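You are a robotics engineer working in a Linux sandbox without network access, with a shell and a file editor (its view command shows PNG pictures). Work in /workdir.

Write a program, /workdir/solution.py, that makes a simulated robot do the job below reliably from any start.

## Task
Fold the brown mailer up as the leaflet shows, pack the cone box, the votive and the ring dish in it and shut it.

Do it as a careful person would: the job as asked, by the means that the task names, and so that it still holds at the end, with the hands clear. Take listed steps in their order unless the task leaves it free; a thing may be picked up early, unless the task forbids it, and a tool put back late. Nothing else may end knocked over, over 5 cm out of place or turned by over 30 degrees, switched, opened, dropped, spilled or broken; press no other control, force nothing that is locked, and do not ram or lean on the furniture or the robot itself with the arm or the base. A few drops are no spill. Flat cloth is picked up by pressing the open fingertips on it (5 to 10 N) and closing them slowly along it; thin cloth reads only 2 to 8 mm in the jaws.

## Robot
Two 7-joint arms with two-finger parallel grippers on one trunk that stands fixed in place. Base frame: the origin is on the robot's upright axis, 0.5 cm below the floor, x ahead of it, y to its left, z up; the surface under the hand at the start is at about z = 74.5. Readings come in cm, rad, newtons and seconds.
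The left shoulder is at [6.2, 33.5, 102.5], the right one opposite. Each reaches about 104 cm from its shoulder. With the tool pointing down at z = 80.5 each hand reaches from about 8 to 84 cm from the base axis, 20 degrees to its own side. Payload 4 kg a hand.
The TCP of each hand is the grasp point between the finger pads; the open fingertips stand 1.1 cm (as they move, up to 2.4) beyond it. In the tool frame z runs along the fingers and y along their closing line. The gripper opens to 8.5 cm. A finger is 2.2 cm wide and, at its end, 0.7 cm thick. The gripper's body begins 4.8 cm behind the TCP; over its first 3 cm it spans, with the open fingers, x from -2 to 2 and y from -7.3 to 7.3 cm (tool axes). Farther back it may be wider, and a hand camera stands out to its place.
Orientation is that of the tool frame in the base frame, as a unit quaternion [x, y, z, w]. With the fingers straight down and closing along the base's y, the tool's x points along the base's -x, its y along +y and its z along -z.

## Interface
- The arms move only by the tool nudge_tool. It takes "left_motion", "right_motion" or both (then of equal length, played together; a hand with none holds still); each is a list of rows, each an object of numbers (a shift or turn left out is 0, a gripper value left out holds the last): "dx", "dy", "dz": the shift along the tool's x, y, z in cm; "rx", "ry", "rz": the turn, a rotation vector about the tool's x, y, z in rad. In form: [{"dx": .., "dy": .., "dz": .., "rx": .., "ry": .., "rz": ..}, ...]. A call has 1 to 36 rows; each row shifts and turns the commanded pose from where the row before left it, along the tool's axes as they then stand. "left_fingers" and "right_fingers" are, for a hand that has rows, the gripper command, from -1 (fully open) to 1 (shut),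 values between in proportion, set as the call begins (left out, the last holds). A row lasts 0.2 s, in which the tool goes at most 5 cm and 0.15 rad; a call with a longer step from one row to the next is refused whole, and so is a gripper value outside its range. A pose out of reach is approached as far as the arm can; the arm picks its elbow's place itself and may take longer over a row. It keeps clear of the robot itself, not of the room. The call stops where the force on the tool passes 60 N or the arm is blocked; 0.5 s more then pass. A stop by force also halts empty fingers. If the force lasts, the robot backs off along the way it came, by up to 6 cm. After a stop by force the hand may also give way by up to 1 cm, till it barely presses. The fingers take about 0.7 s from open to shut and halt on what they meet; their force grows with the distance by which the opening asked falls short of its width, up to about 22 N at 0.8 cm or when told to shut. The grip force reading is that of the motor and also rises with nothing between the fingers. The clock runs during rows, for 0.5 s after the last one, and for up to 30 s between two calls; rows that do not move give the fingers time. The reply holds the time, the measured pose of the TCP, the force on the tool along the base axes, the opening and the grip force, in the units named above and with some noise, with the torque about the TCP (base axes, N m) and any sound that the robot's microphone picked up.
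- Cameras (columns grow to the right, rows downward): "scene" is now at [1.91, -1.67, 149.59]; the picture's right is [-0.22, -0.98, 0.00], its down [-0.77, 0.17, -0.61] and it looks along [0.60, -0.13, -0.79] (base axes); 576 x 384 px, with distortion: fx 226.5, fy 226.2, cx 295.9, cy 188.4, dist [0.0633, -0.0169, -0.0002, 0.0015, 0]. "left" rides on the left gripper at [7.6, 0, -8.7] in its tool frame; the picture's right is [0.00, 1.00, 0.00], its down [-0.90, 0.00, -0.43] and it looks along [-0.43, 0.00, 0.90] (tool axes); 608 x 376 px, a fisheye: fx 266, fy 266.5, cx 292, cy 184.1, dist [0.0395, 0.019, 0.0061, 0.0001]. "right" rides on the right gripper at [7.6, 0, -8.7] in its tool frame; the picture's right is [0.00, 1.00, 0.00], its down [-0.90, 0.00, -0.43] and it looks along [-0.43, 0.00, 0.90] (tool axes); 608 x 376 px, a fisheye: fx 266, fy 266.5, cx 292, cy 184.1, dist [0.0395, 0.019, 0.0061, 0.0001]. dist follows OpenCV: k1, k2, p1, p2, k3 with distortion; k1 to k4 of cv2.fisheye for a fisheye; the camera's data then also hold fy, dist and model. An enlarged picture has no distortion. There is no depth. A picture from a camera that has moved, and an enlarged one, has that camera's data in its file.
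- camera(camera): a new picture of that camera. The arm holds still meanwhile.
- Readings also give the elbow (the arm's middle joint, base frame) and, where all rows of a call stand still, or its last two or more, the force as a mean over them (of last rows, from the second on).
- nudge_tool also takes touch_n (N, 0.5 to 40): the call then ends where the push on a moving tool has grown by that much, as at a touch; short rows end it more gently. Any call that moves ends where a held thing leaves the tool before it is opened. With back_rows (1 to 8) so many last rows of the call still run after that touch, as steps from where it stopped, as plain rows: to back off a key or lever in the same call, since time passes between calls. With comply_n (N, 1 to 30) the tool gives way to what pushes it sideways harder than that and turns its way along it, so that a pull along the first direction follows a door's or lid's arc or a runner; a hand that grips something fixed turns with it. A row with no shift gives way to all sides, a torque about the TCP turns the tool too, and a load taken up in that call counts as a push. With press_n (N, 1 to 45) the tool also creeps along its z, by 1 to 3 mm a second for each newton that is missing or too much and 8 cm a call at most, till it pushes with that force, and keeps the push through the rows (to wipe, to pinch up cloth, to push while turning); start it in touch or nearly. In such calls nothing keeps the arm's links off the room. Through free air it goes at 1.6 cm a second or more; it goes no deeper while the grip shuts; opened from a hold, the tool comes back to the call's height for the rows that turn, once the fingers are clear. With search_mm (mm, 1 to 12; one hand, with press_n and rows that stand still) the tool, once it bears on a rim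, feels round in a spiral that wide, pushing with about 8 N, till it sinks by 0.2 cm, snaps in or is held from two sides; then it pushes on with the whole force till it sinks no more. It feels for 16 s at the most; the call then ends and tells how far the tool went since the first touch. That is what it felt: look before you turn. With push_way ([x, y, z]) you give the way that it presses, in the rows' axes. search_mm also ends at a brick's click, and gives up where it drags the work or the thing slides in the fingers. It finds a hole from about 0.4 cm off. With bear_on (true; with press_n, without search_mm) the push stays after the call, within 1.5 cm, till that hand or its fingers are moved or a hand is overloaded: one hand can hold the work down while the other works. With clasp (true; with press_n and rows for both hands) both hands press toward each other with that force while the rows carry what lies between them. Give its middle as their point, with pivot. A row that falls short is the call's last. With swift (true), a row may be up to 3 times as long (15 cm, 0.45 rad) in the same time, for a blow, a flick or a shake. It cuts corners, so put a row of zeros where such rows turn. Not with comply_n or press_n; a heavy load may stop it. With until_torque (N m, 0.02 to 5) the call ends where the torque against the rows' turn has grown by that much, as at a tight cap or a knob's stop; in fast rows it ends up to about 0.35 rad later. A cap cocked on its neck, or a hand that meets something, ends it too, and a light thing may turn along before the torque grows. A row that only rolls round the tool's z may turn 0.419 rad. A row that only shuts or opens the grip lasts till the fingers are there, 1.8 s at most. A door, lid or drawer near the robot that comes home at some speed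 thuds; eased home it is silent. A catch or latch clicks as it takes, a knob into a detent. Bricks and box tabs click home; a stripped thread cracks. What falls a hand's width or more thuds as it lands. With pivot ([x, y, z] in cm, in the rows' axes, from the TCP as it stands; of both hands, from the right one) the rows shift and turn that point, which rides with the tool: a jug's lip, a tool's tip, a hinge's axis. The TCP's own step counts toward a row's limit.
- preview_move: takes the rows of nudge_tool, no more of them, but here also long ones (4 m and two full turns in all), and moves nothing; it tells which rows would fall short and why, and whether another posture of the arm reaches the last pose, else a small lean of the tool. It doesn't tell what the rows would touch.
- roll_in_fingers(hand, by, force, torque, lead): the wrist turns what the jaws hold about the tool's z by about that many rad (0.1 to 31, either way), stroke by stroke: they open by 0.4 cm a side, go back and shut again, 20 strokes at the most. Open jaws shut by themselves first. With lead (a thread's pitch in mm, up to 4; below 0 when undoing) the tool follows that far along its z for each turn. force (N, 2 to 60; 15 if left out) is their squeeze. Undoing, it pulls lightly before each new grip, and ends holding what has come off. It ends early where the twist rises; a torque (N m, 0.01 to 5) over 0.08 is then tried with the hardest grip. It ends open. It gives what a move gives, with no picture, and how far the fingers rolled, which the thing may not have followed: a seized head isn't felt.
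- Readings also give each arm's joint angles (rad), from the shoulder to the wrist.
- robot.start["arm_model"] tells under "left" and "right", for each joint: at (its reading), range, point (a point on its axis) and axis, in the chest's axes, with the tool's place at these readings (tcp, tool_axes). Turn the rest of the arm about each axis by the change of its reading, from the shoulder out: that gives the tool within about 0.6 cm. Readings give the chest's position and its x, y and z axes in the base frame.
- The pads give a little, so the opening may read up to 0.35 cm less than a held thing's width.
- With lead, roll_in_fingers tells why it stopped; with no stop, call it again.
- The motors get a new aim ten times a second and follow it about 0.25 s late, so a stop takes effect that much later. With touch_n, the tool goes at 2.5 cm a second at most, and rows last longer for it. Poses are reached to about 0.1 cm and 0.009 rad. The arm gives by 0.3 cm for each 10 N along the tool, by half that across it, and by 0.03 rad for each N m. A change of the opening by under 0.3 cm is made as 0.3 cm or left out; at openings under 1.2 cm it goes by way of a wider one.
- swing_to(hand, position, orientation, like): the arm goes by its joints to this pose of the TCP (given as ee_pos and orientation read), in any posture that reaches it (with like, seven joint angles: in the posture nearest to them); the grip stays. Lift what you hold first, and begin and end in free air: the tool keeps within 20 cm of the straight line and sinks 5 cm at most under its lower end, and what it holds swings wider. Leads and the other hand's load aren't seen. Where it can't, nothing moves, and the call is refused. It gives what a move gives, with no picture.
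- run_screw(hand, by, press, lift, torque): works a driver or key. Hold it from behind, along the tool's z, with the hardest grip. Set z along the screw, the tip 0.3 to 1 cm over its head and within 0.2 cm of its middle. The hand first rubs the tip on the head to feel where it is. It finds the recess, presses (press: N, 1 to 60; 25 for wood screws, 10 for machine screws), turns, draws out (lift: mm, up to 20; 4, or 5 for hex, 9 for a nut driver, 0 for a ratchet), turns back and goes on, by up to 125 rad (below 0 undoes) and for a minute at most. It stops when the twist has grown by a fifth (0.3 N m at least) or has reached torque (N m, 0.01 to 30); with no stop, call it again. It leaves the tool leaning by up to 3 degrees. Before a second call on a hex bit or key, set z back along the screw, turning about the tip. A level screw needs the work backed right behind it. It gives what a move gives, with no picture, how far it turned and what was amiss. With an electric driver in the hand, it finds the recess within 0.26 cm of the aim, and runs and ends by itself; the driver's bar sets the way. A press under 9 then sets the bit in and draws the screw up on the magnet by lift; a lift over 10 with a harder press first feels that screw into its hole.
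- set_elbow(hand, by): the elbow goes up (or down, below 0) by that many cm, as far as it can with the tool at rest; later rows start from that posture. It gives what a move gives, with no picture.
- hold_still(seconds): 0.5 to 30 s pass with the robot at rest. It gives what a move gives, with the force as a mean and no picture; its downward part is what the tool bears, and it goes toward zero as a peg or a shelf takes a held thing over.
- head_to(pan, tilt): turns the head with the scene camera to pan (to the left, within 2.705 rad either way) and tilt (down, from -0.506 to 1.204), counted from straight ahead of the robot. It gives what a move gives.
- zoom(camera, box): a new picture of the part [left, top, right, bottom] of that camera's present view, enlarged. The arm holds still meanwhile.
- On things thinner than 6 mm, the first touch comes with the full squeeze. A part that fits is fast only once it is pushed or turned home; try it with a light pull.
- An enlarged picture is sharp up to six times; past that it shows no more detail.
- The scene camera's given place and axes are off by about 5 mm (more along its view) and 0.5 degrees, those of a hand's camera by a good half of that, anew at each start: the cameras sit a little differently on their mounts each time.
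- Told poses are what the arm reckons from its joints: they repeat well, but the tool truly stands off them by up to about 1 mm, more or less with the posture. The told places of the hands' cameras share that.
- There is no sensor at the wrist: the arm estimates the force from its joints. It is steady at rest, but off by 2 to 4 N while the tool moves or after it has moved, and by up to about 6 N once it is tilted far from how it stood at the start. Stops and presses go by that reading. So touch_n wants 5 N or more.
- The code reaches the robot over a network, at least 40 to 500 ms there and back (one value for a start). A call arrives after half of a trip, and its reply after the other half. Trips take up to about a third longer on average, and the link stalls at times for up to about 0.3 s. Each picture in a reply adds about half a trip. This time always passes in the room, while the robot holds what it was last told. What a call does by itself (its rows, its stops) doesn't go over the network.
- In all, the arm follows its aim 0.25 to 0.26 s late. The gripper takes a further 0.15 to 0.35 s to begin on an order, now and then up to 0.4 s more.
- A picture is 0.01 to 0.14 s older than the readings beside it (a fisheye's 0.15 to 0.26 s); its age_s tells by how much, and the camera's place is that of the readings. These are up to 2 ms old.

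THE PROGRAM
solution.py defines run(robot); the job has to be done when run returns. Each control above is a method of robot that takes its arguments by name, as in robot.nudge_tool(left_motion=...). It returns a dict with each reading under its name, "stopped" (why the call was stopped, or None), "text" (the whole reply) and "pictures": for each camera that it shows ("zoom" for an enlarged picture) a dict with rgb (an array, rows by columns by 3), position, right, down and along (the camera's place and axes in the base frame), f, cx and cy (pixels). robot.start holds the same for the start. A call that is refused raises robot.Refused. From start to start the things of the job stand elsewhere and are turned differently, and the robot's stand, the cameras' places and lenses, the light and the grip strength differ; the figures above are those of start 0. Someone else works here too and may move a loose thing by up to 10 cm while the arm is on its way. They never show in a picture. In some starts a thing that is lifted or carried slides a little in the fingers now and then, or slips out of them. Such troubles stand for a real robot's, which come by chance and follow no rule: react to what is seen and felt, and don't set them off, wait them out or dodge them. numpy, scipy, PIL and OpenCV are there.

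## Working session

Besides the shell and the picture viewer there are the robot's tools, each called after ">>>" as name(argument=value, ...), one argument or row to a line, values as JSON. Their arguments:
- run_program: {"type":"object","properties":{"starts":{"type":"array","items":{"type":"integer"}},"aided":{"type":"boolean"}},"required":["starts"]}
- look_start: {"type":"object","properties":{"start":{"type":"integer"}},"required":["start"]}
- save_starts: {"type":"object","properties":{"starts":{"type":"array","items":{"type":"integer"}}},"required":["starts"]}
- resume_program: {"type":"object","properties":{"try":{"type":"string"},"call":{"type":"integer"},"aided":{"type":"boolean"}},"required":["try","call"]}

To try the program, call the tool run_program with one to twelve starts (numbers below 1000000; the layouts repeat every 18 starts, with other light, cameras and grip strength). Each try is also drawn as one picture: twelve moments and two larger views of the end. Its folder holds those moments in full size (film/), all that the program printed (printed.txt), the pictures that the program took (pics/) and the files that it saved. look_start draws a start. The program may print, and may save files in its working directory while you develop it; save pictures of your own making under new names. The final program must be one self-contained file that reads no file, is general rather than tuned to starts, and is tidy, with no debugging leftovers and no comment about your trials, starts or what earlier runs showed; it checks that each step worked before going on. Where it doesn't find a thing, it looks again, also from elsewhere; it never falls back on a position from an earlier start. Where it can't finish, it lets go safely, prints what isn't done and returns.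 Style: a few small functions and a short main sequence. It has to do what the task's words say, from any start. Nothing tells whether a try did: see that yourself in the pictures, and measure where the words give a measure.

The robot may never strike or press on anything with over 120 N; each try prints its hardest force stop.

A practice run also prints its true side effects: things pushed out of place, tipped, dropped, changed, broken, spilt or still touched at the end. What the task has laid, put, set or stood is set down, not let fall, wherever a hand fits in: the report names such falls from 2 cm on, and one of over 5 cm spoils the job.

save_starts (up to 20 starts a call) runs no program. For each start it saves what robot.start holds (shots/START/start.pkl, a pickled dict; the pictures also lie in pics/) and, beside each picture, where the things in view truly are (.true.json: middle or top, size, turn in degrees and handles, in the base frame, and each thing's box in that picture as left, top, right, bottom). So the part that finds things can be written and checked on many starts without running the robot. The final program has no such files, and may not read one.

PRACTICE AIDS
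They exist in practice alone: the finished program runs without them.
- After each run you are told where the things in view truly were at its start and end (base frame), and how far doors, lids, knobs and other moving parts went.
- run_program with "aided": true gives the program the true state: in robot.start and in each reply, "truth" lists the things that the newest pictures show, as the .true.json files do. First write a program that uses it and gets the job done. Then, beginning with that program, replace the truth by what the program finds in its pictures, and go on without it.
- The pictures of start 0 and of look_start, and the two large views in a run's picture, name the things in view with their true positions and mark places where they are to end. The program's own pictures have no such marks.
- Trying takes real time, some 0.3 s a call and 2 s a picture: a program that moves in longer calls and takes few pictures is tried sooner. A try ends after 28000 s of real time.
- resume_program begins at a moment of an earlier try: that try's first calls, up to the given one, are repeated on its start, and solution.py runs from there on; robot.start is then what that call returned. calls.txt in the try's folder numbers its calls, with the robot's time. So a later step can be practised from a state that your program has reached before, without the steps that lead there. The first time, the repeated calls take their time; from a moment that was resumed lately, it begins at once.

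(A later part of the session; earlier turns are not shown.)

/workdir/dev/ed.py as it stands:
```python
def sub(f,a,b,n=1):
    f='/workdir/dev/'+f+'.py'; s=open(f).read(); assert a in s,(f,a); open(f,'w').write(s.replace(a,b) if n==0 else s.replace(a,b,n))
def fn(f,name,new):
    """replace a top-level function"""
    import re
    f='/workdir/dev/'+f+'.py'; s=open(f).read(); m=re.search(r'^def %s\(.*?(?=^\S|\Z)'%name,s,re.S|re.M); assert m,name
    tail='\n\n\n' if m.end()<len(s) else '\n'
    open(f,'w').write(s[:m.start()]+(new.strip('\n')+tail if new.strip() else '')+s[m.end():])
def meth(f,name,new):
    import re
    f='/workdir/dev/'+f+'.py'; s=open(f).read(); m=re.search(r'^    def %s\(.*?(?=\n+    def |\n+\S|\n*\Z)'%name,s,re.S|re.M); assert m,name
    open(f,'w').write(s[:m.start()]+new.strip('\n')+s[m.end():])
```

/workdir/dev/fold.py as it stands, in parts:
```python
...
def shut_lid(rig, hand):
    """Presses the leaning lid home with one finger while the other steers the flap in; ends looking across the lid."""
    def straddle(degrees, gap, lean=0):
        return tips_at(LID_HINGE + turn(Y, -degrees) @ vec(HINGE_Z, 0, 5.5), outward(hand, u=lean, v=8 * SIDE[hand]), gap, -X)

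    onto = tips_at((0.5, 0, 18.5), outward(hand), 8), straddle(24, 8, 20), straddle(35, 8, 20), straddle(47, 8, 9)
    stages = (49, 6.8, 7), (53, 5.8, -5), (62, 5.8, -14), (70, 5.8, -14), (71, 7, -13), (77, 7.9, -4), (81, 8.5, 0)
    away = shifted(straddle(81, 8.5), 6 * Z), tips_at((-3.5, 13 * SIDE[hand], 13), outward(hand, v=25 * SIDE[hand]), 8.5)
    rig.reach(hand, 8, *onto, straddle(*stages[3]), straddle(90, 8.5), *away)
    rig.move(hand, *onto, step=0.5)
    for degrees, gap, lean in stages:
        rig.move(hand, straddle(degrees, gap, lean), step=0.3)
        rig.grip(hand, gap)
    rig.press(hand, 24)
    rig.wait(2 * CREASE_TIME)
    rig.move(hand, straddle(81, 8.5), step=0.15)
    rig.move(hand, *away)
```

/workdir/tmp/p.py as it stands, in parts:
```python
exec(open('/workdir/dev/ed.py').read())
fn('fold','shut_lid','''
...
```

>>> resume_program(
  try="087_start72",
  call=526,
  aided=true,
)

```text
start 72: the program ran to its end; ended at 1378 s after 34 calls; force stops 0; side effects: none; picture: runs/090_start72/film.png
truly, at the start (base frame, cm): brown mailer middle [46.7, -16.1, 73.6], turned -86.0 degrees; cone box middle [60.7, -36.4, 74.4], turned -120.0 degrees; brown mailer inside top [47.1, -16.1, 73.7], turned -86.0 degrees; votive middle [53.0, 10.9, 74.5], turned -176.0 degrees; ring dish middle [70.8, -34.3, 74.3], turned 152.0 degrees; brown mailer left front ear middle [36.7, -4.8, 73.6], turned to -0.0 degrees (shut 90.0, open 0.0); brown mailer left inner wall middle [45.2, 3.2, 73.6], turned to 0.0 degrees (shut 90.0, open 0.0); brown mailer left wall top middle [45.5, -0.1, 73.6], turned to 0.0 degrees (shut 90.0, open 0.0); brown mailer left outer wall middle [45.7, -3.5, 73.6], turned to 0.0 degrees (shut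 90.0, open 0.0); drain pin middle [42.8, 18.7, 76.2], turned -89.0 degrees; drain pin middle [47.6, 18.8, 76.2], turned -89.0 degrees; brown mailer left back ear middle [54.8, -3.5, 73.6], turned to 0.0 degrees (shut 90.0, open 0.0); brown mailer front wall middle [37.5, -16.8, 73.6], turned to 0.0 degrees (shut 90.0, open 0.0); pin block middle [47.6, 18.8, 74.5], turned -89.0 degrees; drain pin middle [52.4, 18.9, 76.2], turned -89.0 degrees; planter core middle [37.4, 26.1, 75.6], turned 91.0 degrees
truly, at the end (base frame, cm): brown mailer middle [53.6, -5.7, 73.6], turned -86.0 degrees; brown mailer left wall top middle [52.9, 3.5, 79.7], turned to 92.8 degrees (shut 90.0, open 0.0); brown mailer left outer wall middle [52.9, 3.9, 76.6], turned to 89.6 degrees (shut 90.0, open 0.0); brown mailer left lid wing middle [53.0, 2.7, 77.2], turned to 91.7 degrees (shut 90.0, open 0.0); brown mailer left inner wall middle [53.0, 3.2, 76.6], turned to 86.6 degrees (shut 90.0, open 0.0); drain pin middle [47.6, 18.8, 76.2], turned -89.0 degrees; drain pin middle [52.4, 18.9, 76.2], turned -89.0 degrees; brown mailer lid middle [53.6, -5.7, 79.4], turned to 90.9 degrees (shut 90.0, open 0.0); drain pin middle [42.8, 18.7, 76.2], turned -89.0 degrees; pin block middle [47.6, 18.8, 74.5], turned -89.0 degrees; brown mailer front wall middle [47.4, -6.1, 76.6], turned to 89.1 degrees (shut 90.0, open 0.0); brown mailer tuck flap middle [47.7, -6.1, 76.5], turned to 88.7 degrees (shut 90.0, open 0.0); brown mailer back wall middle [59.7, -5.3, 76.6], turned to 91.2 degrees (shut 90.0, open 0.0); thumb nut middle [62.0, 19.6, 74.3], turned 91.0 degrees; planter core middle [45.4, 26.2, 75.6], turned 91.0 degrees; planter core middle [53.4, 26.4, 75.6], turned 91.0 degrees
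truly, parts that move: brown mailer left front ear turns from 90 (shut) to 0 (open) degrees: -0 at the start, -0 to -0 on the way, -0 at the end; brown mailer left inner wall turns from 90 (shut) to 0 (open) degrees: 0 at the start, 0 to 86.6 on the way, 86.6 at the end; brown mailer left wall top turns from 90 (shut) to 0 (open) degrees: 0 at the start, 0 to 92.8 on the way, 92.8 at the end; brown mailer left outer wall turns from 90 (shut) to 0 (open) degrees: 0 at the start, 0 to 89.6 on the way, 89.6 at the end; brown mailer left back ear turns from 90 (shut) to 0 (open) degrees: 0 at the start, 0 to 0 on the way, 0 at the end; brown mailer front wall turns from 90 (shut) to 0 (open) degrees: 0 at the start, 0 to 89.9 on the way, 89.1 at the end; brown mailer tuck flap turns from 90 (shut) to 0 (open) degrees: 84.3 at the start, 84.3 to 122.1 on the way, 88.7 at the end; brown mailer lid turns from 90 (shut) to 0 (open) degrees: 38.5 at the start, 32.8 to 91 on the way, 90.9 at the end
```

```bash
cd /workdir && dev/l | cut -c1-130 | sed -E 's/ (ring|voti|cone)=[^ ]*//g' | tail -n +8 | grep -v press; dev/b t7; dev/d18 2>&1 | grep -E "worst|FAIL|Error|error|lid" | cut -c1-260
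```

```text
532 shut_lid  l[-1.6,0.1,10.9]w8.01/0 F[-2,0,1] l=42 tf=95 M=-0.2,-0.2,0.2y0t0
533 shut_lid  l[-1.1,0.1,10.9]w8.04/1 F[-0,-1,2] tf=101 M=-0.2,0.0,0.2y0t0
534 shut_lid G l[-1.2,0.1,10.6]w6.89/1 F[-0,-1,2] l=43 tf=109 M=-0.2,-0.2,0.2y0t0
535 shut_lid  l[-0.9,0.1,9.8]w6.83/0 F[0,1,2] l=45 tf=113 M=0.2,-0.2,0.2y-1t0
536 shut_lid G l[-0.9,0.1,9.7]w5.97/2 F[2,1,4] liw=87 l=47 tf=122 M=0.0,-0.2,0.2y-1t0
537 shut_lid  l[-1.3,0.0,8.5]w5.97/2 F[0,-0,6] l=57 M=0.0,-0.2,0.2y0t0
538 shut_lid G l[-1.3,0.0,8.5]w5.97/1 F[0,-0,6]
539 shut_lid  l[-1.6,0.0,8.0]w5.97/3 F[-0,-1,8] l=63 tf=120
540 shut_lid G l[-1.6,0.0,7.9]w5.97/2 F[-0,-1,8]
541 shut_lid  l[-2.1,0.0,7.5]w6.00/3 F[2,-1,6] l=70 tf=118
542 shut_lid G l[-2.2,0.0,7.7]w7.07/1 F[-0,0,3] l=64 tf=106
543 shut_lid  l[-2.8,0.0,7.3]w7.07/2 F[0,0,6] l=75 tf=101 M=-0.2,-0.2,0.2y0t0
544 shut_lid G l[-3.0,0.1,7.4]w7.92/0 F[0,-1,1] l=74 tf=102
545 shut_lid  l[-3.2,0.1,7.4]w7.96/2 F[2,1,4] l=78 tf=100
546 shut_lid G l[-3.4,0.0,7.4]w8.52/0 F[1,-0,1] l=77
558 shut_lid W l[-2.5,-0.1,5.7]w8.57/0 F[3,4,24] r[-0.2,-22.6,23.3]w0.00/22 F[-1,-2,1]
559 shut_lid  l[-3.4,0.1,7.4]w8.52/0 F[-0,-1,2] l=90.9
560 shut_lid  l[-3.5,13.0,13.2]w8.52/0 F[1,1,0]
6 [40 -19] > [51 -13] 10 S[51 -13]10 hold_wall.l 0.1 (other, (1.3, 7, 4.0)); worst -0.5 job/fold_sides/park.r ('play', -0.5)
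10 [55 20] > [56 10] 5 S[56 12]15 roll_side.r 0.0 (mast, (0, 2.0)); wing.r 0.1 (wall, (0.1, 7.0)); worst -0.3 fold_sides/lock_side/roll_side.r ('mast', (-0.3, 2.0))
13 [56 2] > [53 -4] 5 S[53 -4]5 [ring r [17 -21] y22 l10 STAGE [-3 -17]] worst -1.8 job/survey/park.r ('wall', (-1.8, 3.0))
15 [52 -12] > [53 -4] 5 S[53 -4]5 hold_wall.l 0.1 (Sother, (0.1, 11, 5.0)); worst -0.9 job/fold_sides/hold_wall.l ('other', (-0.9, 13.0, 5.0))
```

```bash
cd /workdir && python3 - <<'EOF'
exec(open('/workdir/dev/ed.py').read())
sub('fold','(70, 5.8, -14), (71, 7, -13), (77, 7.9, -4)','(71, 5.8, -14), (74, 6.6, -11), (77, 7.4, -6)')
EOF
dev/b t7
```

```text
(no output)
```

>>> run_program(
  starts=[80,88,110,124,125,127,129,130,131,133,136,137],
  aided=true,
)

```text
start 80: the program ran to its end; ended at 1403 s after 558 calls; force stops 0; side effects: none; picture: runs/091_start80/film.png
truly, at the start (base frame, cm): brown mailer middle [33.3, -9.2, 74.1], turned -106.0 degrees; cone box middle [54.7, -34.8, 75.0], turned -14.0 degrees; brown mailer inside top [33.7, -9.3, 74.3], turned -106.0 degrees; votive middle [56.6, 5.5, 75.1], turned -136.0 degrees; ring dish middle [45.1, -40.0, 74.9], turned -51.0 degrees; brown mailer right back ear middle [38.6, -23.2, 74.1], turned to 0.0 degrees (shut 90.0, open 0.0); brown mailer right lid wing middle [47.9, -24.7, 74.1], turned to 0.0 degrees (shut 90.0, open 0.0); brown mailer right inner wall middle [27.8, -27.7, 74.1], turned to 0.0 degrees (shut 90.0, open 0.0); brown mailer right wall top middle [28.8, -24.6, 74.1], turned to 0.0 degrees (shut 90.0, open 0.0); brown mailer right outer wall middle [29.7, -21.3, 74.1], turned to 0.0 degrees (shut 90.0, open 0.0); brown mailer lid middle [50.8, -14.3, 74.1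], turned to -0.0 degrees (shut 90.0, open 0.0); brown mailer back wall middle [42.1, -11.8, 74.1], turned to -0.0 degrees (shut 90.0, open 0.0); brown mailer left lid wing middle [53.9, -4.1, 74.1], turned to 0.0 degrees (shut 90.0, open 0.0); brown mailer tuck flap middle [59.1, -16.8, 74.1], turned to -0.0 degrees (shut 90.0, open 0.0); brown mailer left back ear middle [45.4, -0.3, 74.1], turned to 0.0 degrees (shut 90.0, open 0.0); brown mailer right front ear middle [21.2, -18.1, 74.1], turned to -0.0 degrees (shut 90.0, open 0.0)
truly, at the end (base frame, cm): brown mailer right wall top middle [53.2, -21.3, 80.3], turned to 83.3 degrees (shut 90.0, open 0.0); brown mailer right outer wall middle [53.2, -21.7, 77.2], turned to 89.6 degrees (shut 90.0, open 0.0); brown mailer right lid wing middle [53.1, -20.4, 77.7], turned to 92.8 degrees (shut 90.0, open 0.0); brown mailer right inner wall middle [53.2, -20.9, 77.3], turned to 96.0 degrees (shut 90.0, open 0.0); brown mailer lid middle [52.4, -12.1, 80.0], turned to 90.9 degrees (shut 90.0, open 0.0); brown mailer front wall middle [46.2, -12.6, 77.1], turned to 89.1 degrees (shut 90.0, open 0.0); brown mailer tuck flap middle [46.5, -12.6, 77.1], turned to 88.6 degrees (shut 90.0, open 0.0); brown mailer back wall middle [58.5, -11.6, 77.2], turned to 91.3 degrees (shut 90.0, open 0.0); brown mailer left wall top middle [51.6, -2.8, 80.2], turned to 89.1 degrees (shut 90.0, open 0.0); brown mailer left lid wing middle [51.7, -3.8, 77.7], turned to 93.7 degrees (shut 90.0, open 0.0); brown mailer left inner wall middle [51.7, -3.2, 77.2], turned to 90.2 degrees (shut 90.0, open 0.0); brown mailer left outer wall middle [51.6, -2.5, 77.2], turned to 89.5 degrees (shut 90.0, open 0.0); drain pin middle [43.5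, 21.3, 76.8], turned -90.0 degrees; thumb nut middle [53.2, 21.8, 74.9], turned 90.0 degrees; drain pin middle [38.7, 21.3, 76.8], turned -90.0 degrees; mailer leaflet middle [76.1, -12.7, 87.2], turned -88.0 degrees
truly, parts that move: brown mailer right back ear turns from 90 (shut) to 0 (open) degrees: 0 at the start, 0 to 155.6 on the way, 89.5 at the end; brown mailer right lid wing turns from 90 (shut) to 0 (open) degrees: 0 at the start, -1.2 to 157.3 on the way, 92.8 at the end; brown mailer right inner wall turns from 90 (shut) to 0 (open) degrees: 0 at the start, 0 to 117.3 on the way, 96 at the end; brown mailer right wall top turns from 90 (shut) to 0 (open) degrees: 0 at the start, -0.1 to 88.5 on the way, 83.3 at the end; brown mailer right outer wall turns from 90 (shut) to 0 (open) degrees: 0 at the start, 0 to 90.3 on the way, 89.6 at the end; brown mailer lid turns from 90 (shut) to 0 (open) degrees: -0 at the start, -2.8 to 91 on the way, 90.9 at the end; brown mailer back wall turns from 90 (shut) to 0 (open) degrees: -0 at the start, -0 to 92.2 on the way, 91.3 at the end; brown mailer left lid wing turns from 90 (shut) to 0 (open) degrees: 0 at the start, 0 to 159.2 on the way, 93.7 at the end
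The mailer is folded, packed and shut.

start 88: the program ran to its end; ended at 1385 s after 601 calls; force stops 0; side effects: none; picture: runs/091_start88/film.png
truly, at the start (base frame, cm): brown mailer middle [48.3, -25.3, 74.8], turned -62.0 degrees; cone box middle [45.9, -50.3, 75.7], turned 48.0 degrees; brown mailer inside top [48.7, -25.1, 75.0], turned -62.0 degrees; votive middle [60.6, 2.1, 75.8], turned 135.0 degrees; ring dish middle [72.2, -43.6, 75.6], turned 171.0 degrees; brown mailer left inner wall middle [39.2, -8.2, 74.8], turned to 0.0 degrees (shut 90.0, open 0.0); brown mailer left wall top middle [40.8, -11.1, 74.8], turned to 0.0 degrees (shut 90.0, open 0.0); brown mailer left outer wall middle [42.4, -14.1, 74.8], turned to 0.0 degrees (shut 90.0, open 0.0); drain pin middle [50.2, 11.7, 77.5], turned -93.0 degrees; brown mailer left back ear middle [50.7, -10.5, 74.8], turned to 0.0 degrees (shut 90.0, open 0.0); brown mailer left front ear middle [34.7, -18.9, 74.8], turned to -0.0 degrees (shut 90.0, open 0.0); brown mailer right front ear middle [45.9, -40.1, 74.8], turned to -0.0 degrees (shut 90.0, open 0.0); drain pin middle [55.0, 11.4, 77.5], turned -93.0 degrees; brown mailer front wall middle [40.2, -29.6, 74.8], turned to 0.0 degrees (shut 90.0, open 0.0); planter core middle [45.4, 19.4, 76.9], turned 87.0 degrees; pin block middle [55.0, 11.4, 75.8], turned -93.0 degrees
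truly, at the end (base frame, cm): brown mailer right wall top middle [55.1, -25.9, 81.0], turned to 87.8 degrees (shut 90.0, open 0.0); brown mailer right outer wall middle [55.2, -26.3, 77.9], turned to 89.6 degrees (shut 90.0, open 0.0); brown mailer right lid wing middle [55.1, -25.0, 78.5], turned to 91.8 degrees (shut 90.0, open 0.0); brown mailer right inner wall middle [55.1, -25.6, 78.0], turned to 91.5 degrees (shut 90.0, open 0.0); brown mailer lid middle [54.4, -16.7, 80.7], turned to 91.0 degrees (shut 90.0, open 0.0); brown mailer front wall middle [48.2, -17.2, 77.9], turned to 89.1 degrees (shut 90.0, open 0.0); brown mailer tuck flap middle [48.5, -17.2, 77.8], turned to 88.6 degrees (shut 90.0, open 0.0); brown mailer back wall middle [60.4, -16.2, 77.9], turned to 91.3 degrees (shut 90.0, open 0.0); brown mailer left wall top middle [53.6, -7.5, 80.9], turned to 91.3 degrees (shut 90.0, open 0.0); drain pin middle [50.2, 11.7, 77.5], turned -93.0 degrees; drain pin middle [55.0, 11.4, 77.5], turned -93.0 degrees; brown mailer left lid wing middle [53.7, -8.4, 78.5], turned to 94.1 degrees (shut 90.0, open 0.0); drain pin middle [59.8, 11.1, 77.5], turned -93.0 degrees; brown mailer left inner wall middle [53.6, -7.8, 77.9], turned to 88.0 degrees (shut 90.0, open 0.0); pin block middle [55.0, 11.4, 75.8], turned -93.0 degrees; brown mailer left outer wall middle [53.6, -7.1, 77.9], turned to 89.6 degrees (shut 90.0, open 0.0)
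truly, parts that move: brown mailer left inner wall turns from 90 (shut) to 0 (open) degrees: 0 at the start, 0 to 114.1 on the way, 88 at the end; brown mailer left wall top turns from 90 (shut) to 0 (open) degrees: 0 at the start, 0 to 92.6 on the way, 91.3 at the end; brown mailer left outer wall turns from 90 (shut) to 0 (open) degrees: 0 at the start, 0 to 90.4 on the way, 89.6 at the end; brown mailer left back ear turns from 90 (shut) to 0 (open) degrees: 0 at the start, 0 to 155.6 on the way, 89.5 at the end; brown mailer left front ear turns from 90 (shut) to 0 (open) degrees: -0 at the start, -1.6 to 150.3 on the way, 89.5 at the end; brown mailer right front ear turns from 90 (shut) to 0 (open) degrees: -0 at the start, -1.6 to 149.2 on the way, 89.5 at the end; brown mailer front wall turns from 90 (shut) to 0 (open) degrees: 0 at the start, 0 to 135.1 on the way, 89.1 at the end; brown mailer left lid wing turns from 90 (shut) to 0 (open) degrees: 0 at the start, 0 to 159.8 on the way, 94.1 at the end
The mailer is folded, packed and shut.

start 110: the program ran to its end; ended at 1472 s after 581 calls; force stops 0; side effects: none; picture: runs/091_start110/film.png
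truly, at the start (base frame, cm): brown mailer middle [39.8, -21.0, 74.0], turned -97.0 degrees; cone box middle [55.8, -46.1, 74.9], turned 127.0 degrees; brown mailer inside top [40.2, -21.1, 74.2], turned -97.0 degrees; votive middle [68.1, 9.2, 75.0], turned 174.0 degrees; ring dish middle [70.2, -41.7, 74.8], turned -87.0 degrees; brown mailer left inner wall middle [42.0, -1.8, 74.0], turned to 0.0 degrees (shut 90.0, open 0.0); brown mailer left wall top middle [41.7, -5.1, 74.0], turned to 0.0 degrees (shut 90.0, open 0.0); brown mailer left outer wall middle [41.3, -8.5, 74.0], turned to 0.0 degrees (shut 90.0, open 0.0); brown mailer left front ear middle [32.2, -8.1, 74.0], turned to -0.0 degrees (shut 90.0, open 0.0); brown mailer left back ear middle [50.2, -10.2, 74.0], turned to 0.0 degrees (shut 90.0, open 0.0); drain pin middle [43.6, 15.3, 76.7], turned -88.0 degrees; drain pin middle [48.4, 15.5, 76.7], turned -88.0 degrees; brown mailer front wall middle [30.7, -20.0, 74.0], turned to 0.0 degrees (shut 90.0, open 0.0); pin block middle [48.4, 15.5, 75.0], turned -88.0 degrees; drain pin middle [53.2, 15.6, 76.7], turned -88.0 degrees; brown mailer right inner wall middle [37.6, -40.3, 74.0], turned to 0.0 degrees (shut 90.0, open 0.0)
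truly, at the end (base frame, cm): brown mailer left wall top middle [53.1, 3.9, 80.1], turned to 85.8 degrees (shut 90.0, open 0.0); brown mailer left outer wall middle [53.0, 4.2, 77.1], turned to 89.6 degrees (shut 90.0, open 0.0); brown mailer left lid wing middle [53.2, 2.8, 77.6], turned to 95.7 degrees (shut 90.0, open 0.0); brown mailer left inner wall middle [53.1, 3.5, 77.2], turned to 93.5 degrees (shut 90.0, open 0.0); drain pin middle [48.4, 15.5, 76.7], turned -88.0 degrees; drain pin middle [53.2, 15.6, 76.7], turned -88.0 degrees; drain pin middle [43.6, 15.3, 76.7], turned -88.0 degrees; pin block middle [48.4, 15.5, 75.0], turned -88.0 degrees; brown mailer lid middle [54.0, -5.4, 79.9], turned to 91.0 degrees (shut 90.0, open 0.0); brown mailer front wall middle [47.8, -6.0, 77.0], turned to 89.1 degrees (shut 90.0, open 0.0); brown mailer tuck flap middle [48.1, -6.0, 77.0], turned to 88.6 degrees (shut 90.0, open 0.0); brown mailer back wall middle [60.0, -4.8, 77.1], turned to 91.3 degrees (shut 90.0, open 0.0); planter core middle [46.1, 22.9, 76.1], turned 92.0 degrees; planter core middle [54.1, 23.2, 76.1], turned 92.0 degrees; thumb nut middle [62.8, 16.4, 74.8], turned 92.0 degrees; planter core middle [38.1, 22.6, 76.1], turned 92.0 degrees
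truly, parts that move: brown mailer left inner wall turns from 90 (shut) to 0 (open) degrees: 0 at the start, 0 to 120.4 on the way, 93.5 at the end; brown mailer left wall top turns from 90 (shut) to 0 (open) degrees: 0 at the start, 0 to 87.1 on the way, 85.8 at the end; brown mailer left outer wall turns from 90 (shut) to 0 (open) degrees: 0 at the start, 0 to 90.4 on the way, 89.6 at the end; brown mailer left front ear turns from 90 (shut) to 0 (open) degrees: -0 at the start, -2.9 to 149 on the way, 89.5 at the end; brown mailer left back ear turns from 90 (shut) to 0 (open) degrees: 0 at the start, 0 to 156.5 on the way, 89.5 at the end; brown mailer front wall turns from 90 (shut) to 0 (open) degrees: 0 at the start, 0 to 135.9 on the way, 89.1 at the end; brown mailer right inner wall turns from 90 (shut) to 0 (open) degrees: 0 at the start, 0 to 120.3 on the way, 98.1 at the end; brown mailer right wall top turns from 90 (shut) to 0 (open) degrees: 0 at the start, 0 to 86.1 on the way, 81.2 at the end
The mailer is folded, packed and shut.

start 124: the program ran to its end; ended at 1337 s after 561 calls; force stops 0; side effects: none; picture: runs/091_start124/film.png
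truly, at the start (base frame, cm): brown mailer middle [38.3, -24.8, 73.8], turned -62.0 degrees; cone box middle [35.9, -49.8, 74.6], turned 48.0 degrees; brown mailer inside top [38.7, -24.6, 73.9], turned -62.0 degrees; votive middle [50.6, 2.6, 74.7], turned 135.0 degrees; ring dish middle [62.2, -43.0, 74.5], turned 171.0 degrees; brown mailer right front ear middle [35.9, -39.6, 73.8], turned to -0.0 degrees (shut 90.0, open 0.0); brown mailer right inner wall middle [47.4, -41.9, 73.8], turned to 0.0 degrees (shut 90.0, open 0.0); brown mailer right wall top middle [45.8, -38.9, 73.8], turned to 0.0 degrees (shut 90.0, open 0.0); brown mailer right outer wall middle [44.2, -35.9, 73.8], turned to 0.0 degrees (shut 90.0, open 0.0); brown mailer front wall middle [30.2, -29.0, 73.8], turned to 0.0 degrees (shut 90.0, open 0.0); brown mailer left lid wing middle [49.5, -6.7, 73.8], turned to 0.0 degrees (shut 90.0, open 0.0); brown mailer left back ear middle [40.7, -9.9, 73.8], turned to 0.0 degrees (shut 90.0, open 0.0); brown mailer lid middle [54.4, -16.2, 73.8], turned to -0.0 degrees (shut 90.0, open 0.0); brown mailer right back ear middle [51.9, -31.1, 73.8], turned to 0.0 degrees (shut 90.0, open 0.0); brown mailer back wall middle [46.5, -20.4, 73.8], turned to -0.0 degrees (shut 90.0, open 0.0); drain pin middle [45.0, 11.9, 76.4], turned -93.0 degrees
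truly, at the end (base frame, cm): brown mailer right wall top middle [55.1, -22.3, 79.9], turned to 85.1 degrees (shut 90.0, open 0.0); brown mailer right outer wall middle [55.1, -22.6, 76.9], turned to 89.6 degrees (shut 90.0, open 0.0); brown mailer right lid wing middle [55.0, -21.4, 77.4], turned to 93.3 degrees (shut 90.0, open 0.0); brown mailer right inner wall middle [55.1, -21.9, 76.9], turned to 94.2 degrees (shut 90.0, open 0.0); brown mailer lid middle [54.4, -13.1, 79.7], turned to 90.9 degrees (shut 90.0, open 0.0); brown mailer tuck flap middle [48.5, -13.5, 76.7], turned to 88.7 degrees (shut 90.0, open 0.0); brown mailer front wall middle [48.2, -13.5, 76.8], turned to 89.1 degrees (shut 90.0, open 0.0); brown mailer back wall middle [60.5, -12.6, 76.8], turned to 91.2 degrees (shut 90.0, open 0.0); drain pin middle [49.8, 11.7, 76.4], turned -93.0 degrees; brown mailer left wall top middle [53.8, -3.8, 79.9], turned to 90.3 degrees (shut 90.0, open 0.0); brown mailer left lid wing middle [53.8, -4.7, 77.4], turned to 91.1 degrees (shut 90.0, open 0.0); drain pin middle [45.0, 11.9, 76.4], turned -93.0 degrees; brown mailer left inner wall middle [53.8, -4.2, 76.9], turned to 89.1 degrees (shut 90.0, open 0.0); brown mailer left outer wall middle [53.7, -3.5, 76.9], turned to 89.5 degrees (shut 90.0, open 0.0); planter core middle [51.4, 19.1, 75.8], turned 87.0 degrees; thumb nut middle [59.5, 11.7, 74.5], turned 87.0 degrees
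truly, parts that move: brown mailer right front ear turns from 90 (shut) to 0 (open) degrees: -0 at the start, -2.7 to 149.1 on the way, 89.5 at the end; brown mailer right inner wall turns from 90 (shut) to 0 (open) degrees: 0 at the start, 0 to 120.8 on the way, 94.2 at the end; brown mailer right wall top turns from 90 (shut) to 0 (open) degrees: 0 at the start, 0 to 89.6 on the way, 85.1 at the end; brown mailer right outer wall turns from 90 (shut) to 0 (open) degrees: 0 at the start, 0 to 90.4 on the way, 89.6 at the end; brown mailer front wall turns from 90 (shut) to 0 (open) degrees: 0 at the start, 0 to 135.8 on the way, 89.1 at the end; brown mailer left lid wing turns from 90 (shut) to 0 (open) degrees: 0 at the start, 0 to 154.6 on the way, 91.1 at the end; brown mailer left back ear turns from 90 (shut) to 0 (open) degrees: 0 at the start, 0 to 157.8 on the way, 89.5 at the end; brown mailer lid turns from 90 (shut) to 0 (open) degrees: -0 at the start, -3.9 to 91 on the way, 90.9 at the end
The mailer is folded, packed and shut.

start 125: the program ran to its end; ended at 1486 s after 577 calls; force stops 0; side effects: none; picture: runs/091_start125/film.png
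truly, at the start (base frame, cm): brown mailer middle [44.2, -16.2, 74.4], turned -119.0 degrees; cone box middle [46.7, -41.9, 75.2], turned -60.0 degrees; brown mailer inside top [44.6, -16.4, 74.5], turned -119.0 degrees; votive middle [71.4, 4.6, 75.3], turned 170.0 degrees; ring dish middle [62.5, -43.3, 75.1], turned 153.0 degrees; brown mailer left front ear middle [42.0, -1.3, 74.4], turned to -0.0 degrees (shut 90.0, open 0.0); drain pin middle [49.1, 15.0, 77.0], turned -98.0 degrees; brown mailer front wall middle [36.2, -11.8, 74.4], turned to 0.0 degrees (shut 90.0, open 0.0); brown mailer left outer wall middle [50.3, -5.1, 74.4], turned to 0.0 degrees (shut 90.0, open 0.0); brown mailer left wall top middle [51.9, -2.1, 74.4], turned to 0.0 degrees (shut 90.0, open 0.0); brown mailer left inner wall middle [53.5, 0.8, 74.4], turned to 0.0 degrees (shut 90.0, open 0.0); drain pin middle [53.8, 14.3, 77.0], turned -98.0 degrees; brown mailer right back ear middle [46.4, -31.1, 74.4], turned to 0.0 degrees (shut 90.0, open 0.0); pin block middle [53.8, 14.3, 75.3], turned -98.0 degrees; planter core middle [45.0, 23.1, 76.4], turned 82.0 degrees; brown mailer right inner wall middle [34.9, -33.2, 74.4], turned to 0.0 degrees (shut 90.0, open 0.0)
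truly, at the end (base frame, cm): brown mailer left wall top middle [52.2, 5.1, 80.5], turned to 92.5 degrees (shut 90.0, open 0.0); brown mailer left outer wall middle [52.2, 5.5, 77.5], turned to 89.6 degrees (shut 90.0, open 0.0); brown mailer left lid wing middle [52.3, 4.2, 78.0], turned to 93.8 degrees (shut 90.0, open 0.0); brown mailer left inner wall middle [52.3, 4.7, 77.5], turned to 86.8 degrees (shut 90.0, open 0.0); drain pin middle [49.1, 15.0, 77.0], turned -98.0 degrees; drain pin middle [53.8, 14.3, 77.0], turned -98.0 degrees; pin block middle [53.8, 14.3, 75.3], turned -98.0 degrees; drain pin middle [58.6, 13.6, 77.0], turned -98.0 degrees; brown mailer lid middle [53.2, -4.1, 80.3], turned to 90.9 degrees (shut 90.0, open 0.0); brown mailer tuck flap middle [47.3, -4.7, 77.3], turned to 88.7 degrees (shut 90.0, open 0.0); brown mailer front wall middle [47.0, -4.7, 77.4], turned to 89.1 degrees (shut 90.0, open 0.0); planter core middle [52.9, 22.0, 76.4], turned 82.0 degrees; planter core middle [45.0, 23.1, 76.4], turned 82.0 degrees; brown mailer back wall middle [59.2, -3.5, 77.5], turned to 91.3 degrees (shut 90.0, open 0.0); planter core middle [60.8, 20.9, 76.4], turned 82.0 degrees; thumb nut middle [68.3, 12.8, 75.1], turned 82.0 degrees
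truly, parts that move: brown mailer left front ear turns from 90 (shut) to 0 (open) degrees: -0 at the start, -4.6 to 148.6 on the way, 89.5 at the end; brown mailer front wall turns from 90 (shut) to 0 (open) degrees: 0 at the start, 0 to 136.9 on the way, 89.1 at the end; brown mailer left outer wall turns from 90 (shut) to 0 (open) degrees: 0 at the start, 0 to 90.5 on the way, 89.6 at the end; brown mailer left wall top turns from 90 (shut) to 0 (open) degrees: 0 at the start, 0 to 93.9 on the way, 92.5 at the end; brown mailer left inner wall turns from 90 (shut) to 0 (open) degrees: 0 at the start, 0 to 102 on the way, 86.8 at the end; brown mailer right back ear turns from 90 (shut) to 0 (open) degrees: 0 at the start, 0 to 156.1 on the way, 89.5 at the end; brown mailer right inner wall turns from 90 (shut) to 0 (open) degrees: 0 at the start, 0 to 118.1 on the way, 96.4 at the end; brown mailer left back ear turns from 90 (shut) to 0 (open) degrees: 0 at the start, 0 to 157.1 on the way, 89.5 at the end
The mailer is folded, packed and shut.

start 127: the program ran to its end; ended at 1413 s after 639 calls; force stops 0; side effects: none; picture: runs/091_start127/film.png
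truly, at the start (base frame, cm): brown mailer middle [36.2, -20.2, 73.7], turned -128.0 degrees; cone box middle [62.1, -47.1, 74.6], turned -87.0 degrees; brown mailer inside top [36.5, -20.5, 73.9], turned -128.0 degrees; votive middle [62.3, -8.5, 74.7], turned -137.0 degrees; ring dish middle [40.0, -49.4, 74.5], turned 12.0 degrees; brown mailer right lid wing middle [44.2, -39.9, 73.7], turned to 0.0 degrees (shut 90.0, open 0.0); brown mailer right back ear middle [36.0, -35.3, 73.7], turned to 0.0 degrees (shut 90.0, open 0.0); brown mailer right inner wall middle [24.3, -35.5, 73.7], turned to 0.0 degrees (shut 90.0, open 0.0); brown mailer right wall top middle [26.4, -32.9, 73.7], turned to 0.0 degrees (shut 90.0, open 0.0); brown mailer lid middle [50.6, -31.4, 73.7], turned to -0.0 degrees (shut 90.0, open 0.0); brown mailer tuck flap middle [57.5, -36.7, 73.7], turned to -0.0 degrees (shut 90.0, open 0.0); brown mailer left wall top middle [46.0, -7.5, 73.7], turned to 0.0 degrees (shut 90.0, open 0.0); brown mailer left outer wall middle [43.9, -10.2, 73.7], turned to 0.0 degrees (shut 90.0, open 0.0); brown mailer right outer wall middle [28.4, -30.2, 73.7], turned to 0.0 degrees (shut 90.0, open 0.0); brown mailer left inner wall middle [48.0, -4.9, 73.7], turned to 0.0 degrees (shut 90.0, open 0.0); brown mailer left front ear middle [36.3, -5.2, 73.7], turned to -0.0 degrees (shut 90.0, open 0.0)
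truly, at the end (base frame, cm): brown mailer right wall top middle [49.7, -19.1, 79.9], turned to 84.8 degrees (shut 90.0, open 0.0); brown mailer right outer wall middle [49.7, -19.4, 76.8], turned to 89.6 degrees (shut 90.0, open 0.0); brown mailer right lid wing middle [49.6, -18.1, 77.3], turned to 93.5 degrees (shut 90.0, open 0.0); brown mailer right inner wall middle [49.7, -18.7, 76.9], turned to 94.5 degrees (shut 90.0, open 0.0); brown mailer lid middle [49.3, -9.8, 79.6], turned to 91.0 degrees (shut 90.0, open 0.0); brown mailer front wall middle [43.1, -10.1, 76.8], turned to 89.1 degrees (shut 90.0, open 0.0); brown mailer tuck flap middle [43.4, -10.1, 76.7], turned to 88.6 degrees (shut 90.0, open 0.0); brown mailer back wall middle [55.3, -9.6, 76.8], turned to 91.3 degrees (shut 90.0, open 0.0); drain pin middle [48.9, 12.4, 76.4], turned -99.0 degrees; drain pin middle [44.1, 13.1, 76.4], turned -99.0 degrees; brown mailer left wall top middle [48.8, -0.6, 79.8], turned to 91.0 degrees (shut 90.0, open 0.0); drain pin middle [53.6, 11.7, 76.4], turned -99.0 degrees; brown mailer left lid wing middle [48.9, -1.5, 77.3], turned to 93.2 degrees (shut 90.0, open 0.0); pin block middle [48.9, 12.4, 74.7], turned -99.0 degrees; planter core middle [48.0, 20.1, 75.8], turned 81.0 degrees; brown mailer left inner wall middle [48.9, -0.9, 76.8], turned to 88.3 degrees (shut 90.0, open 0.0)
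truly, parts that move: brown mailer right lid wing turns from 90 (shut) to 0 (open) degrees: 0 at the start, -0.2 to 159.1 on the way, 93.5 at the end; brown mailer right back ear turns from 90 (shut) to 0 (open) degrees: 0 at the start, 0 to 154.2 on the way, 89.5 at the end; brown mailer right inner wall turns from 90 (shut) to 0 (open) degrees: 0 at the start, 0 to 117.8 on the way, 94.5 at the end; brown mailer right wall top turns from 90 (shut) to 0 (open) degrees: 0 at the start, 0 to 89.2 on the way, 84.8 at the end; brown mailer lid turns from 90 (shut) to 0 (open) degrees: -0 at the start, -2.9 to 91 on the way, 91 at the end; brown mailer tuck flap turns from 90 (shut) to 0 (open) degrees: -0 at the start, -0 to 142.7 on the way, 88.6 at the end; brown mailer left wall top turns from 90 (shut) to 0 (open) degrees: 0 at the start, 0 to 92.4 on the way, 91 at the end; brown mailer left outer wall turns from 90 (shut) to 0 (open) degrees: 0 at the start, 0 to 90.4 on the way, 89.5 at the end
The mailer is folded, packed and shut.

start 129: the program ran to its end; ended at 1274 s after 555 calls; force stops 0; side effects: none; picture: runs/091_start129/film.png
truly, at the start (base frame, cm): brown mailer middle [47.5, -6.5, 73.9], turned -77.0 degrees; cone box middle [65.1, -30.7, 74.7], turned -91.0 degrees; brown mailer inside top [47.9, -6.4, 74.0], turned -77.0 degrees; votive middle [73.3, 18.2, 74.8], turned 12.0 degrees; ring dish middle [73.1, -26.3, 74.6], turned 15.0 degrees; drain pin middle [53.0, 26.3, 76.5], turned -85.0 degrees; drain pin middle [48.3, 25.8, 76.5], turned -85.0 degrees; drain pin middle [43.5, 25.4, 76.5], turned -85.0 degrees; brown mailer left back ear middle [53.8, 7.2, 73.9], turned to 0.0 degrees (shut 90.0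, open 0.0); pin block middle [48.3, 25.8, 74.8], turned -85.0 degrees; brown mailer left inner wall middle [43.3, 12.4, 73.9], turned to 0.0 degrees (shut 90.0, open 0.0); brown mailer left wall top middle [44.0, 9.2, 73.9], turned to 0.0 degrees (shut 90.0, open 0.0); brown mailer left outer wall middle [44.8, 5.9, 73.9], turned to 0.0 degrees (shut 90.0, open 0.0); brown mailer left lid wing middle [63.1, 8.0, 73.9], turned to 0.0 degrees (shut 90.0, open 0.0); thumb nut middle [62.7, 27.6, 74.6], turned 95.0 degrees; planter core middle [53.6, 33.8, 75.9], turned 95.0 degrees
truly, at the end (base frame, cm): brown mailer left wall top middle [52.2, 5.3, 80.0], turned to 90.5 degrees (shut 90.0, open 0.0); brown mailer left outer wall middle [52.1, 5.6, 77.0], turned to 89.6 degrees (shut 90.0, open 0.0); brown mailer left lid wing middle [52.3, 4.3, 77.5], turned to 93.9 degrees (shut 90.0, open 0.0); brown mailer left inner wall middle [52.2, 4.9, 77.0], turned to 88.9 degrees (shut 90.0, open 0.0); brown mailer lid middle [53.1, -3.9, 79.8], turned to 91.0 degrees (shut 90.0, open 0.0); brown mailer front wall middle [47.0, -4.6, 76.9], turned to 89.1 degrees (shut 90.0, open 0.0); brown mailer tuck flap middle [47.3, -4.6, 76.8], turned to 88.6 degrees (shut 90.0, open 0.0); brown mailer back wall middle [59.2, -3.3, 77.0], turned to 91.3 degrees (shut 90.0, open 0.0); drain pin middle [48.3, 25.8, 76.5], turned -85.0 degrees; drain pin middle [43.5, 25.4, 76.5], turned -85.0 degrees; drain pin middle [53.0, 26.3, 76.5], turned -85.0 degrees; pin block middle [48.3, 25.8, 74.8], turned -85.0 degrees; brown mailer right wall top middle [54.1, -13.2, 80.0], turned to 83.8 degrees (shut 90.0, open 0.0); brown mailer right lid wing middle [54.0, -12.2, 77.5], turned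 to 92.9 degrees (shut 90.0, open 0.0); brown mailer right inner wall middle [54.0, -12.8, 77.1], turned to 95.5 degrees (shut 90.0, open 0.0); brown mailer right outer wall middle [54.1, -13.5, 77.0], turned to 89.6 degrees (shut 90.0, open 0.0)
truly, parts that move: brown mailer left back ear turns from 90 (shut) to 0 (open) degrees: 0 at the start, 0 to 156.2 on the way, 89.5 at the end; brown mailer left inner wall turns from 90 (shut) to 0 (open) degrees: 0 at the start, 0 to 124 on the way, 88.9 at the end; brown mailer left wall top turns from 90 (shut) to 0 (open) degrees: 0 at the start, 0 to 91.9 on the way, 90.5 at the end; brown mailer left outer wall turns from 90 (shut) to 0 (open) degrees: 0 at the start, 0 to 90.5 on the way, 89.6 at the end; brown mailer left lid wing turns from 90 (shut) to 0 (open) degrees: 0 at the start, 0 to 160.3 on the way, 93.9 at the end; brown mailer right inner wall turns from 90 (shut) to 0 (open) degrees: 0 at the start, 0 to 120.2 on the way, 95.5 at the end; brown mailer left front ear turns from 90 (shut) to 0 (open) degrees: -0 at the start, -3.7 to 149.2 on the way, 89.5 at the end; brown mailer right wall top turns from 90 (shut) to 0 (open) degrees: 0 at the start, 0 to 89.7 on the way, 83.8 at the end
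The mailer is folded, packed and shut.

start 130: the program ran to its end; ended at 1292 s after 671 calls; force stops 0; side effects: none; picture: runs/091_start130/film.png
truly, at the start (base frame, cm): brown mailer middle [45.5, -16.1, 74.2], turned -107.0 degrees; cone box middle [51.3, -48.5, 75.0], turned -43.0 degrees; brown mailer inside top [45.9, -16.2, 74.3], turned -107.0 degrees; votive middle [70.4, -2.8, 75.1], turned -164.0 degrees; ring dish middle [64.6, -42.7, 74.9], turned 109.0 degrees; drain pin middle [54.0, 10.3, 76.8], turned -101.0 degrees; drain pin middle [58.7, 9.4, 76.8], turned -101.0 degrees; drain pin middle [49.3, 11.2, 76.8], turned -101.0 degrees; pin block middle [54.0, 10.3, 75.1], turned -101.0 degrees; brown mailer left inner wall middle [51.3, 2.4, 74.2], turned to 0.0 degrees (shut 90.0, open 0.0); brown mailer left wall top middle [50.3, -0.8, 74.2], turned to 0.0 degrees (shut 90.0, open 0.0); brown mailer left outer wall middle [49.3, -4.0, 74.2], turned to 0.0 degrees (shut 90.0, open 0.0); brown mailer left back ear middle [57.8, -7.3, 74.2], turned to 0.0 degrees (shut 90.0, open 0.0); planter core middle [53.4, 18.0, 76.2], turned 79.0 degrees; planter core middle [61.3, 16.5, 76.2], turned 79.0 degrees; thumb nut middle [68.3, 8.0, 74.9], turned 79.0 degrees
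truly, at the end (base frame, cm): brown mailer middle [53.0, -9.2, 74.2], turned -85.0 degrees; cone box middle [49.8, -9.6, 75.3], turned -84.0 degrees; brown mailer inside top [53.4, -9.2, 74.3], turned -85.0 degrees; votive middle [55.0, -5.0, 75.4], turned -77.0 degrees; ring dish middle [55.9, -13.3, 75.2], turned 126.0 degrees; brown mailer left lid wing middle [58.3, 2.0, 86.4], turned to 0.0 degrees (shut 90.0, open 0.0); brown mailer right lid wing middle [60.3, -19.3, 86.4], turned to -1.3 degrees (shut 90.0, open 0.0); brown mailer tuck flap middle [59.5, -8.6, 94.9], turned to -1.1 degrees (shut 90.0, open 0.0); mailer leaflet middle [83.2, -35.4, 87.3], turned -102.0 degrees; planter core middle [61.3, 16.5, 76.2], turned 79.0 degrees; drain pin middle [58.8, 9.4, 76.8], turned -105.0 degrees; brown mailer lid middle [59.3, -8.6, 86.3], turned to -0.6 degrees (shut 90.0, open 0.0); drain pin middle [54.1, 10.5, 76.8], turned -98.0 degrees; thumb nut middle [69.6, 14.8, 74.9], turned 79.0 degrees; planter core middle [53.4, 18.0, 76.2], turned 79.0 degrees; thumb nut middle [68.3, 8.0, 74.9], turned 79.0 degrees
truly, parts that move: brown mailer left inner wall turns from 90 (shut) to 0 (open) degrees: 0 at the start, 0 to 118.1 on the way, 85.6 at the end; brown mailer left wall top turns from 90 (shut) to 0 (open) degrees: 0 at the start, 0 to 94.9 on the way, 93.7 at the end; brown mailer left outer wall turns from 90 (shut) to 0 (open) degrees: 0 at the start, 0 to 90.4 on the way, 89.6 at the end; brown mailer left back ear turns from 90 (shut) to 0 (open) degrees: 0 at the start, 0 to 156.8 on the way, 89.5 at the end; brown mailer left front ear turns from 90 (shut) to 0 (open) degrees: -0 at the start, -4.2 to 148.2 on the way, 89.5 at the end; brown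 mailer right inner wall turns from 90 (shut) to 0 (open) degrees: 0 at the start, 0 to 119.5 on the way, 90.6 at the end; brown mailer right wall top turns from 90 (shut) to 0 (open) degrees: 0 at the start, -0.3 to 93.3 on the way, 88.7 at the end; brown mailer right front ear turns from 90 (shut) to 0 (open) degrees: -0 at the start, -4.2 to 151.5 on the way, 89.5 at the end
Not done: packing the goods, shutting the lid (the cone box is not in the box).

start 131: the program ran to its end; ended at 1337 s after 580 calls; force stops 0; side effects: none; picture: runs/091_start131/film.png
truly, at the start (base frame, cm): brown mailer middle [40.1, -14.6, 75.1], turned -103.0 degrees; cone box middle [36.7, -43.2, 75.9], turned -147.0 degrees; brown mailer inside top [40.5, -14.7, 75.2], turned -103.0 degrees; votive middle [68.7, -1.0, 76.0], turned 145.0 degrees; ring dish middle [66.6, -40.9, 75.8], turned 98.0 degrees; brown mailer left front ear middle [33.9, -0.9, 75.1], turned to -0.0 degrees (shut 90.0, open 0.0); brown mailer left outer wall middle [42.9, -2.3, 75.1], turned to 0.0 degrees (shut 90.0, open 0.0); brown mailer left wall top middle [43.6, 1.0, 75.1], turned to 0.0 degrees (shut 90.0, open 0.0); brown mailer left inner wall middle [44.4, 4.3, 75.1], turned to 0.0 degrees (shut 90.0, open 0.0); brown mailer front wall middle [31.1, -12.5, 75.1], turned to 0.0 degrees (shut 90.0, open 0.0); brown mailer left back ear middle [51.6, -4.9, 75.1], turned to 0.0 degrees (shut 90.0, open 0.0); drain pin middle [41.0, 15.8, 77.7], turned -90.0 degrees; brown mailer right inner wall middle [35.8, -33.5, 75.1], turned to 0.0 degrees (shut 90.0, open 0.0); drain pin middle [45.8, 15.8, 77.7], turned -90.0 degrees; brown mailer right wall top middle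 [36.5, -30.2, 75.1], turned to 0.0 degrees (shut 90.0, open 0.0); brown mailer back wall middle [49.1, -16.6, 75.1], turned to -0.0 degrees (shut 90.0, open 0.0)
truly, at the end (base frame, cm): brown mailer left wall top middle [53.5, 6.2, 81.2], turned to 88.5 degrees (shut 90.0, open 0.0); brown mailer left outer wall middle [53.5, 6.6, 78.2], turned to 89.5 degrees (shut 90.0, open 0.0); brown mailer left lid wing middle [53.6, 5.4, 78.7], turned to 91.8 degrees (shut 90.0, open 0.0); brown mailer left inner wall middle [53.5, 5.9, 78.2], turned to 90.9 degrees (shut 90.0, open 0.0); drain pin middle [50.6, 16.0, 77.8], turned -87.0 degrees; drain pin middle [45.8, 15.8, 77.7], turned -90.0 degrees; pin block middle [45.8, 15.8, 76.0], turned -90.0 degrees; drain pin middle [41.0, 15.8, 77.7], turned -90.0 degrees; brown mailer lid middle [54.5, -3.0, 81.0], turned to 91.0 degrees (shut 90.0, open 0.0); brown mailer front wall middle [48.4, -3.6, 78.1], turned to 89.1 degrees (shut 90.0, open 0.0); brown mailer tuck flap middle [48.7, -3.6, 78.0], turned to 88.6 degrees (shut 90.0, open 0.0); thumb nut middle [60.3, 16.3, 75.8], turned 90.0 degrees; planter core middle [51.8, 23.3, 77.1], turned 90.0 degrees; planter core middle [43.8, 23.3, 77.1], turned 90.0 degrees; brown mailer back wall middle [60.6, -2.3, 78.2], turned to 91.3 degrees (shut 90.0, open 0.0); thumb nut middle [60.3, 23.3, 75.8], turned 90.0 degrees
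truly, parts that move: brown mailer left front ear turns from 90 (shut) to 0 (open) degrees: -0 at the start, -4.9 to 148.5 on the way, 89.5 at the end; brown mailer left outer wall turns from 90 (shut) to 0 (open) degrees: 0 at the start, 0 to 90.4 on the way, 89.5 at the end; brown mailer left wall top turns from 90 (shut) to 0 (open) degrees: 0 at the start, 0 to 89.8 on the way, 88.5 at the end; brown mailer left inner wall turns from 90 (shut) to 0 (open) degrees: 0 at the start, 0 to 109.8 on the way, 90.9 at the end; brown mailer front wall turns from 90 (shut) to 0 (open) degrees: 0 at the start, 0 to 137.1 on the way, 89.1 at the end; brown mailer left back ear turns from 90 (shut) to 0 (open) degrees: 0 at the start, 0 to 156.1 on the way, 89.5 at the end; brown mailer right inner wall turns from 90 (shut) to 0 (open) degrees: 0 at the start, 0 to 121 on the way, 96.5 at the end; brown mailer right wall top turns from 90 (shut) to 0 (open) degrees: 0 at the start, 0 to 88.5 on the way, 82.7 at the end
The mailer is folded, packed and shut.

start 133: the program ran to its end; ended at 1378 s after 581 calls; force stops 0; side effects: none; picture: runs/091_start133/film.png
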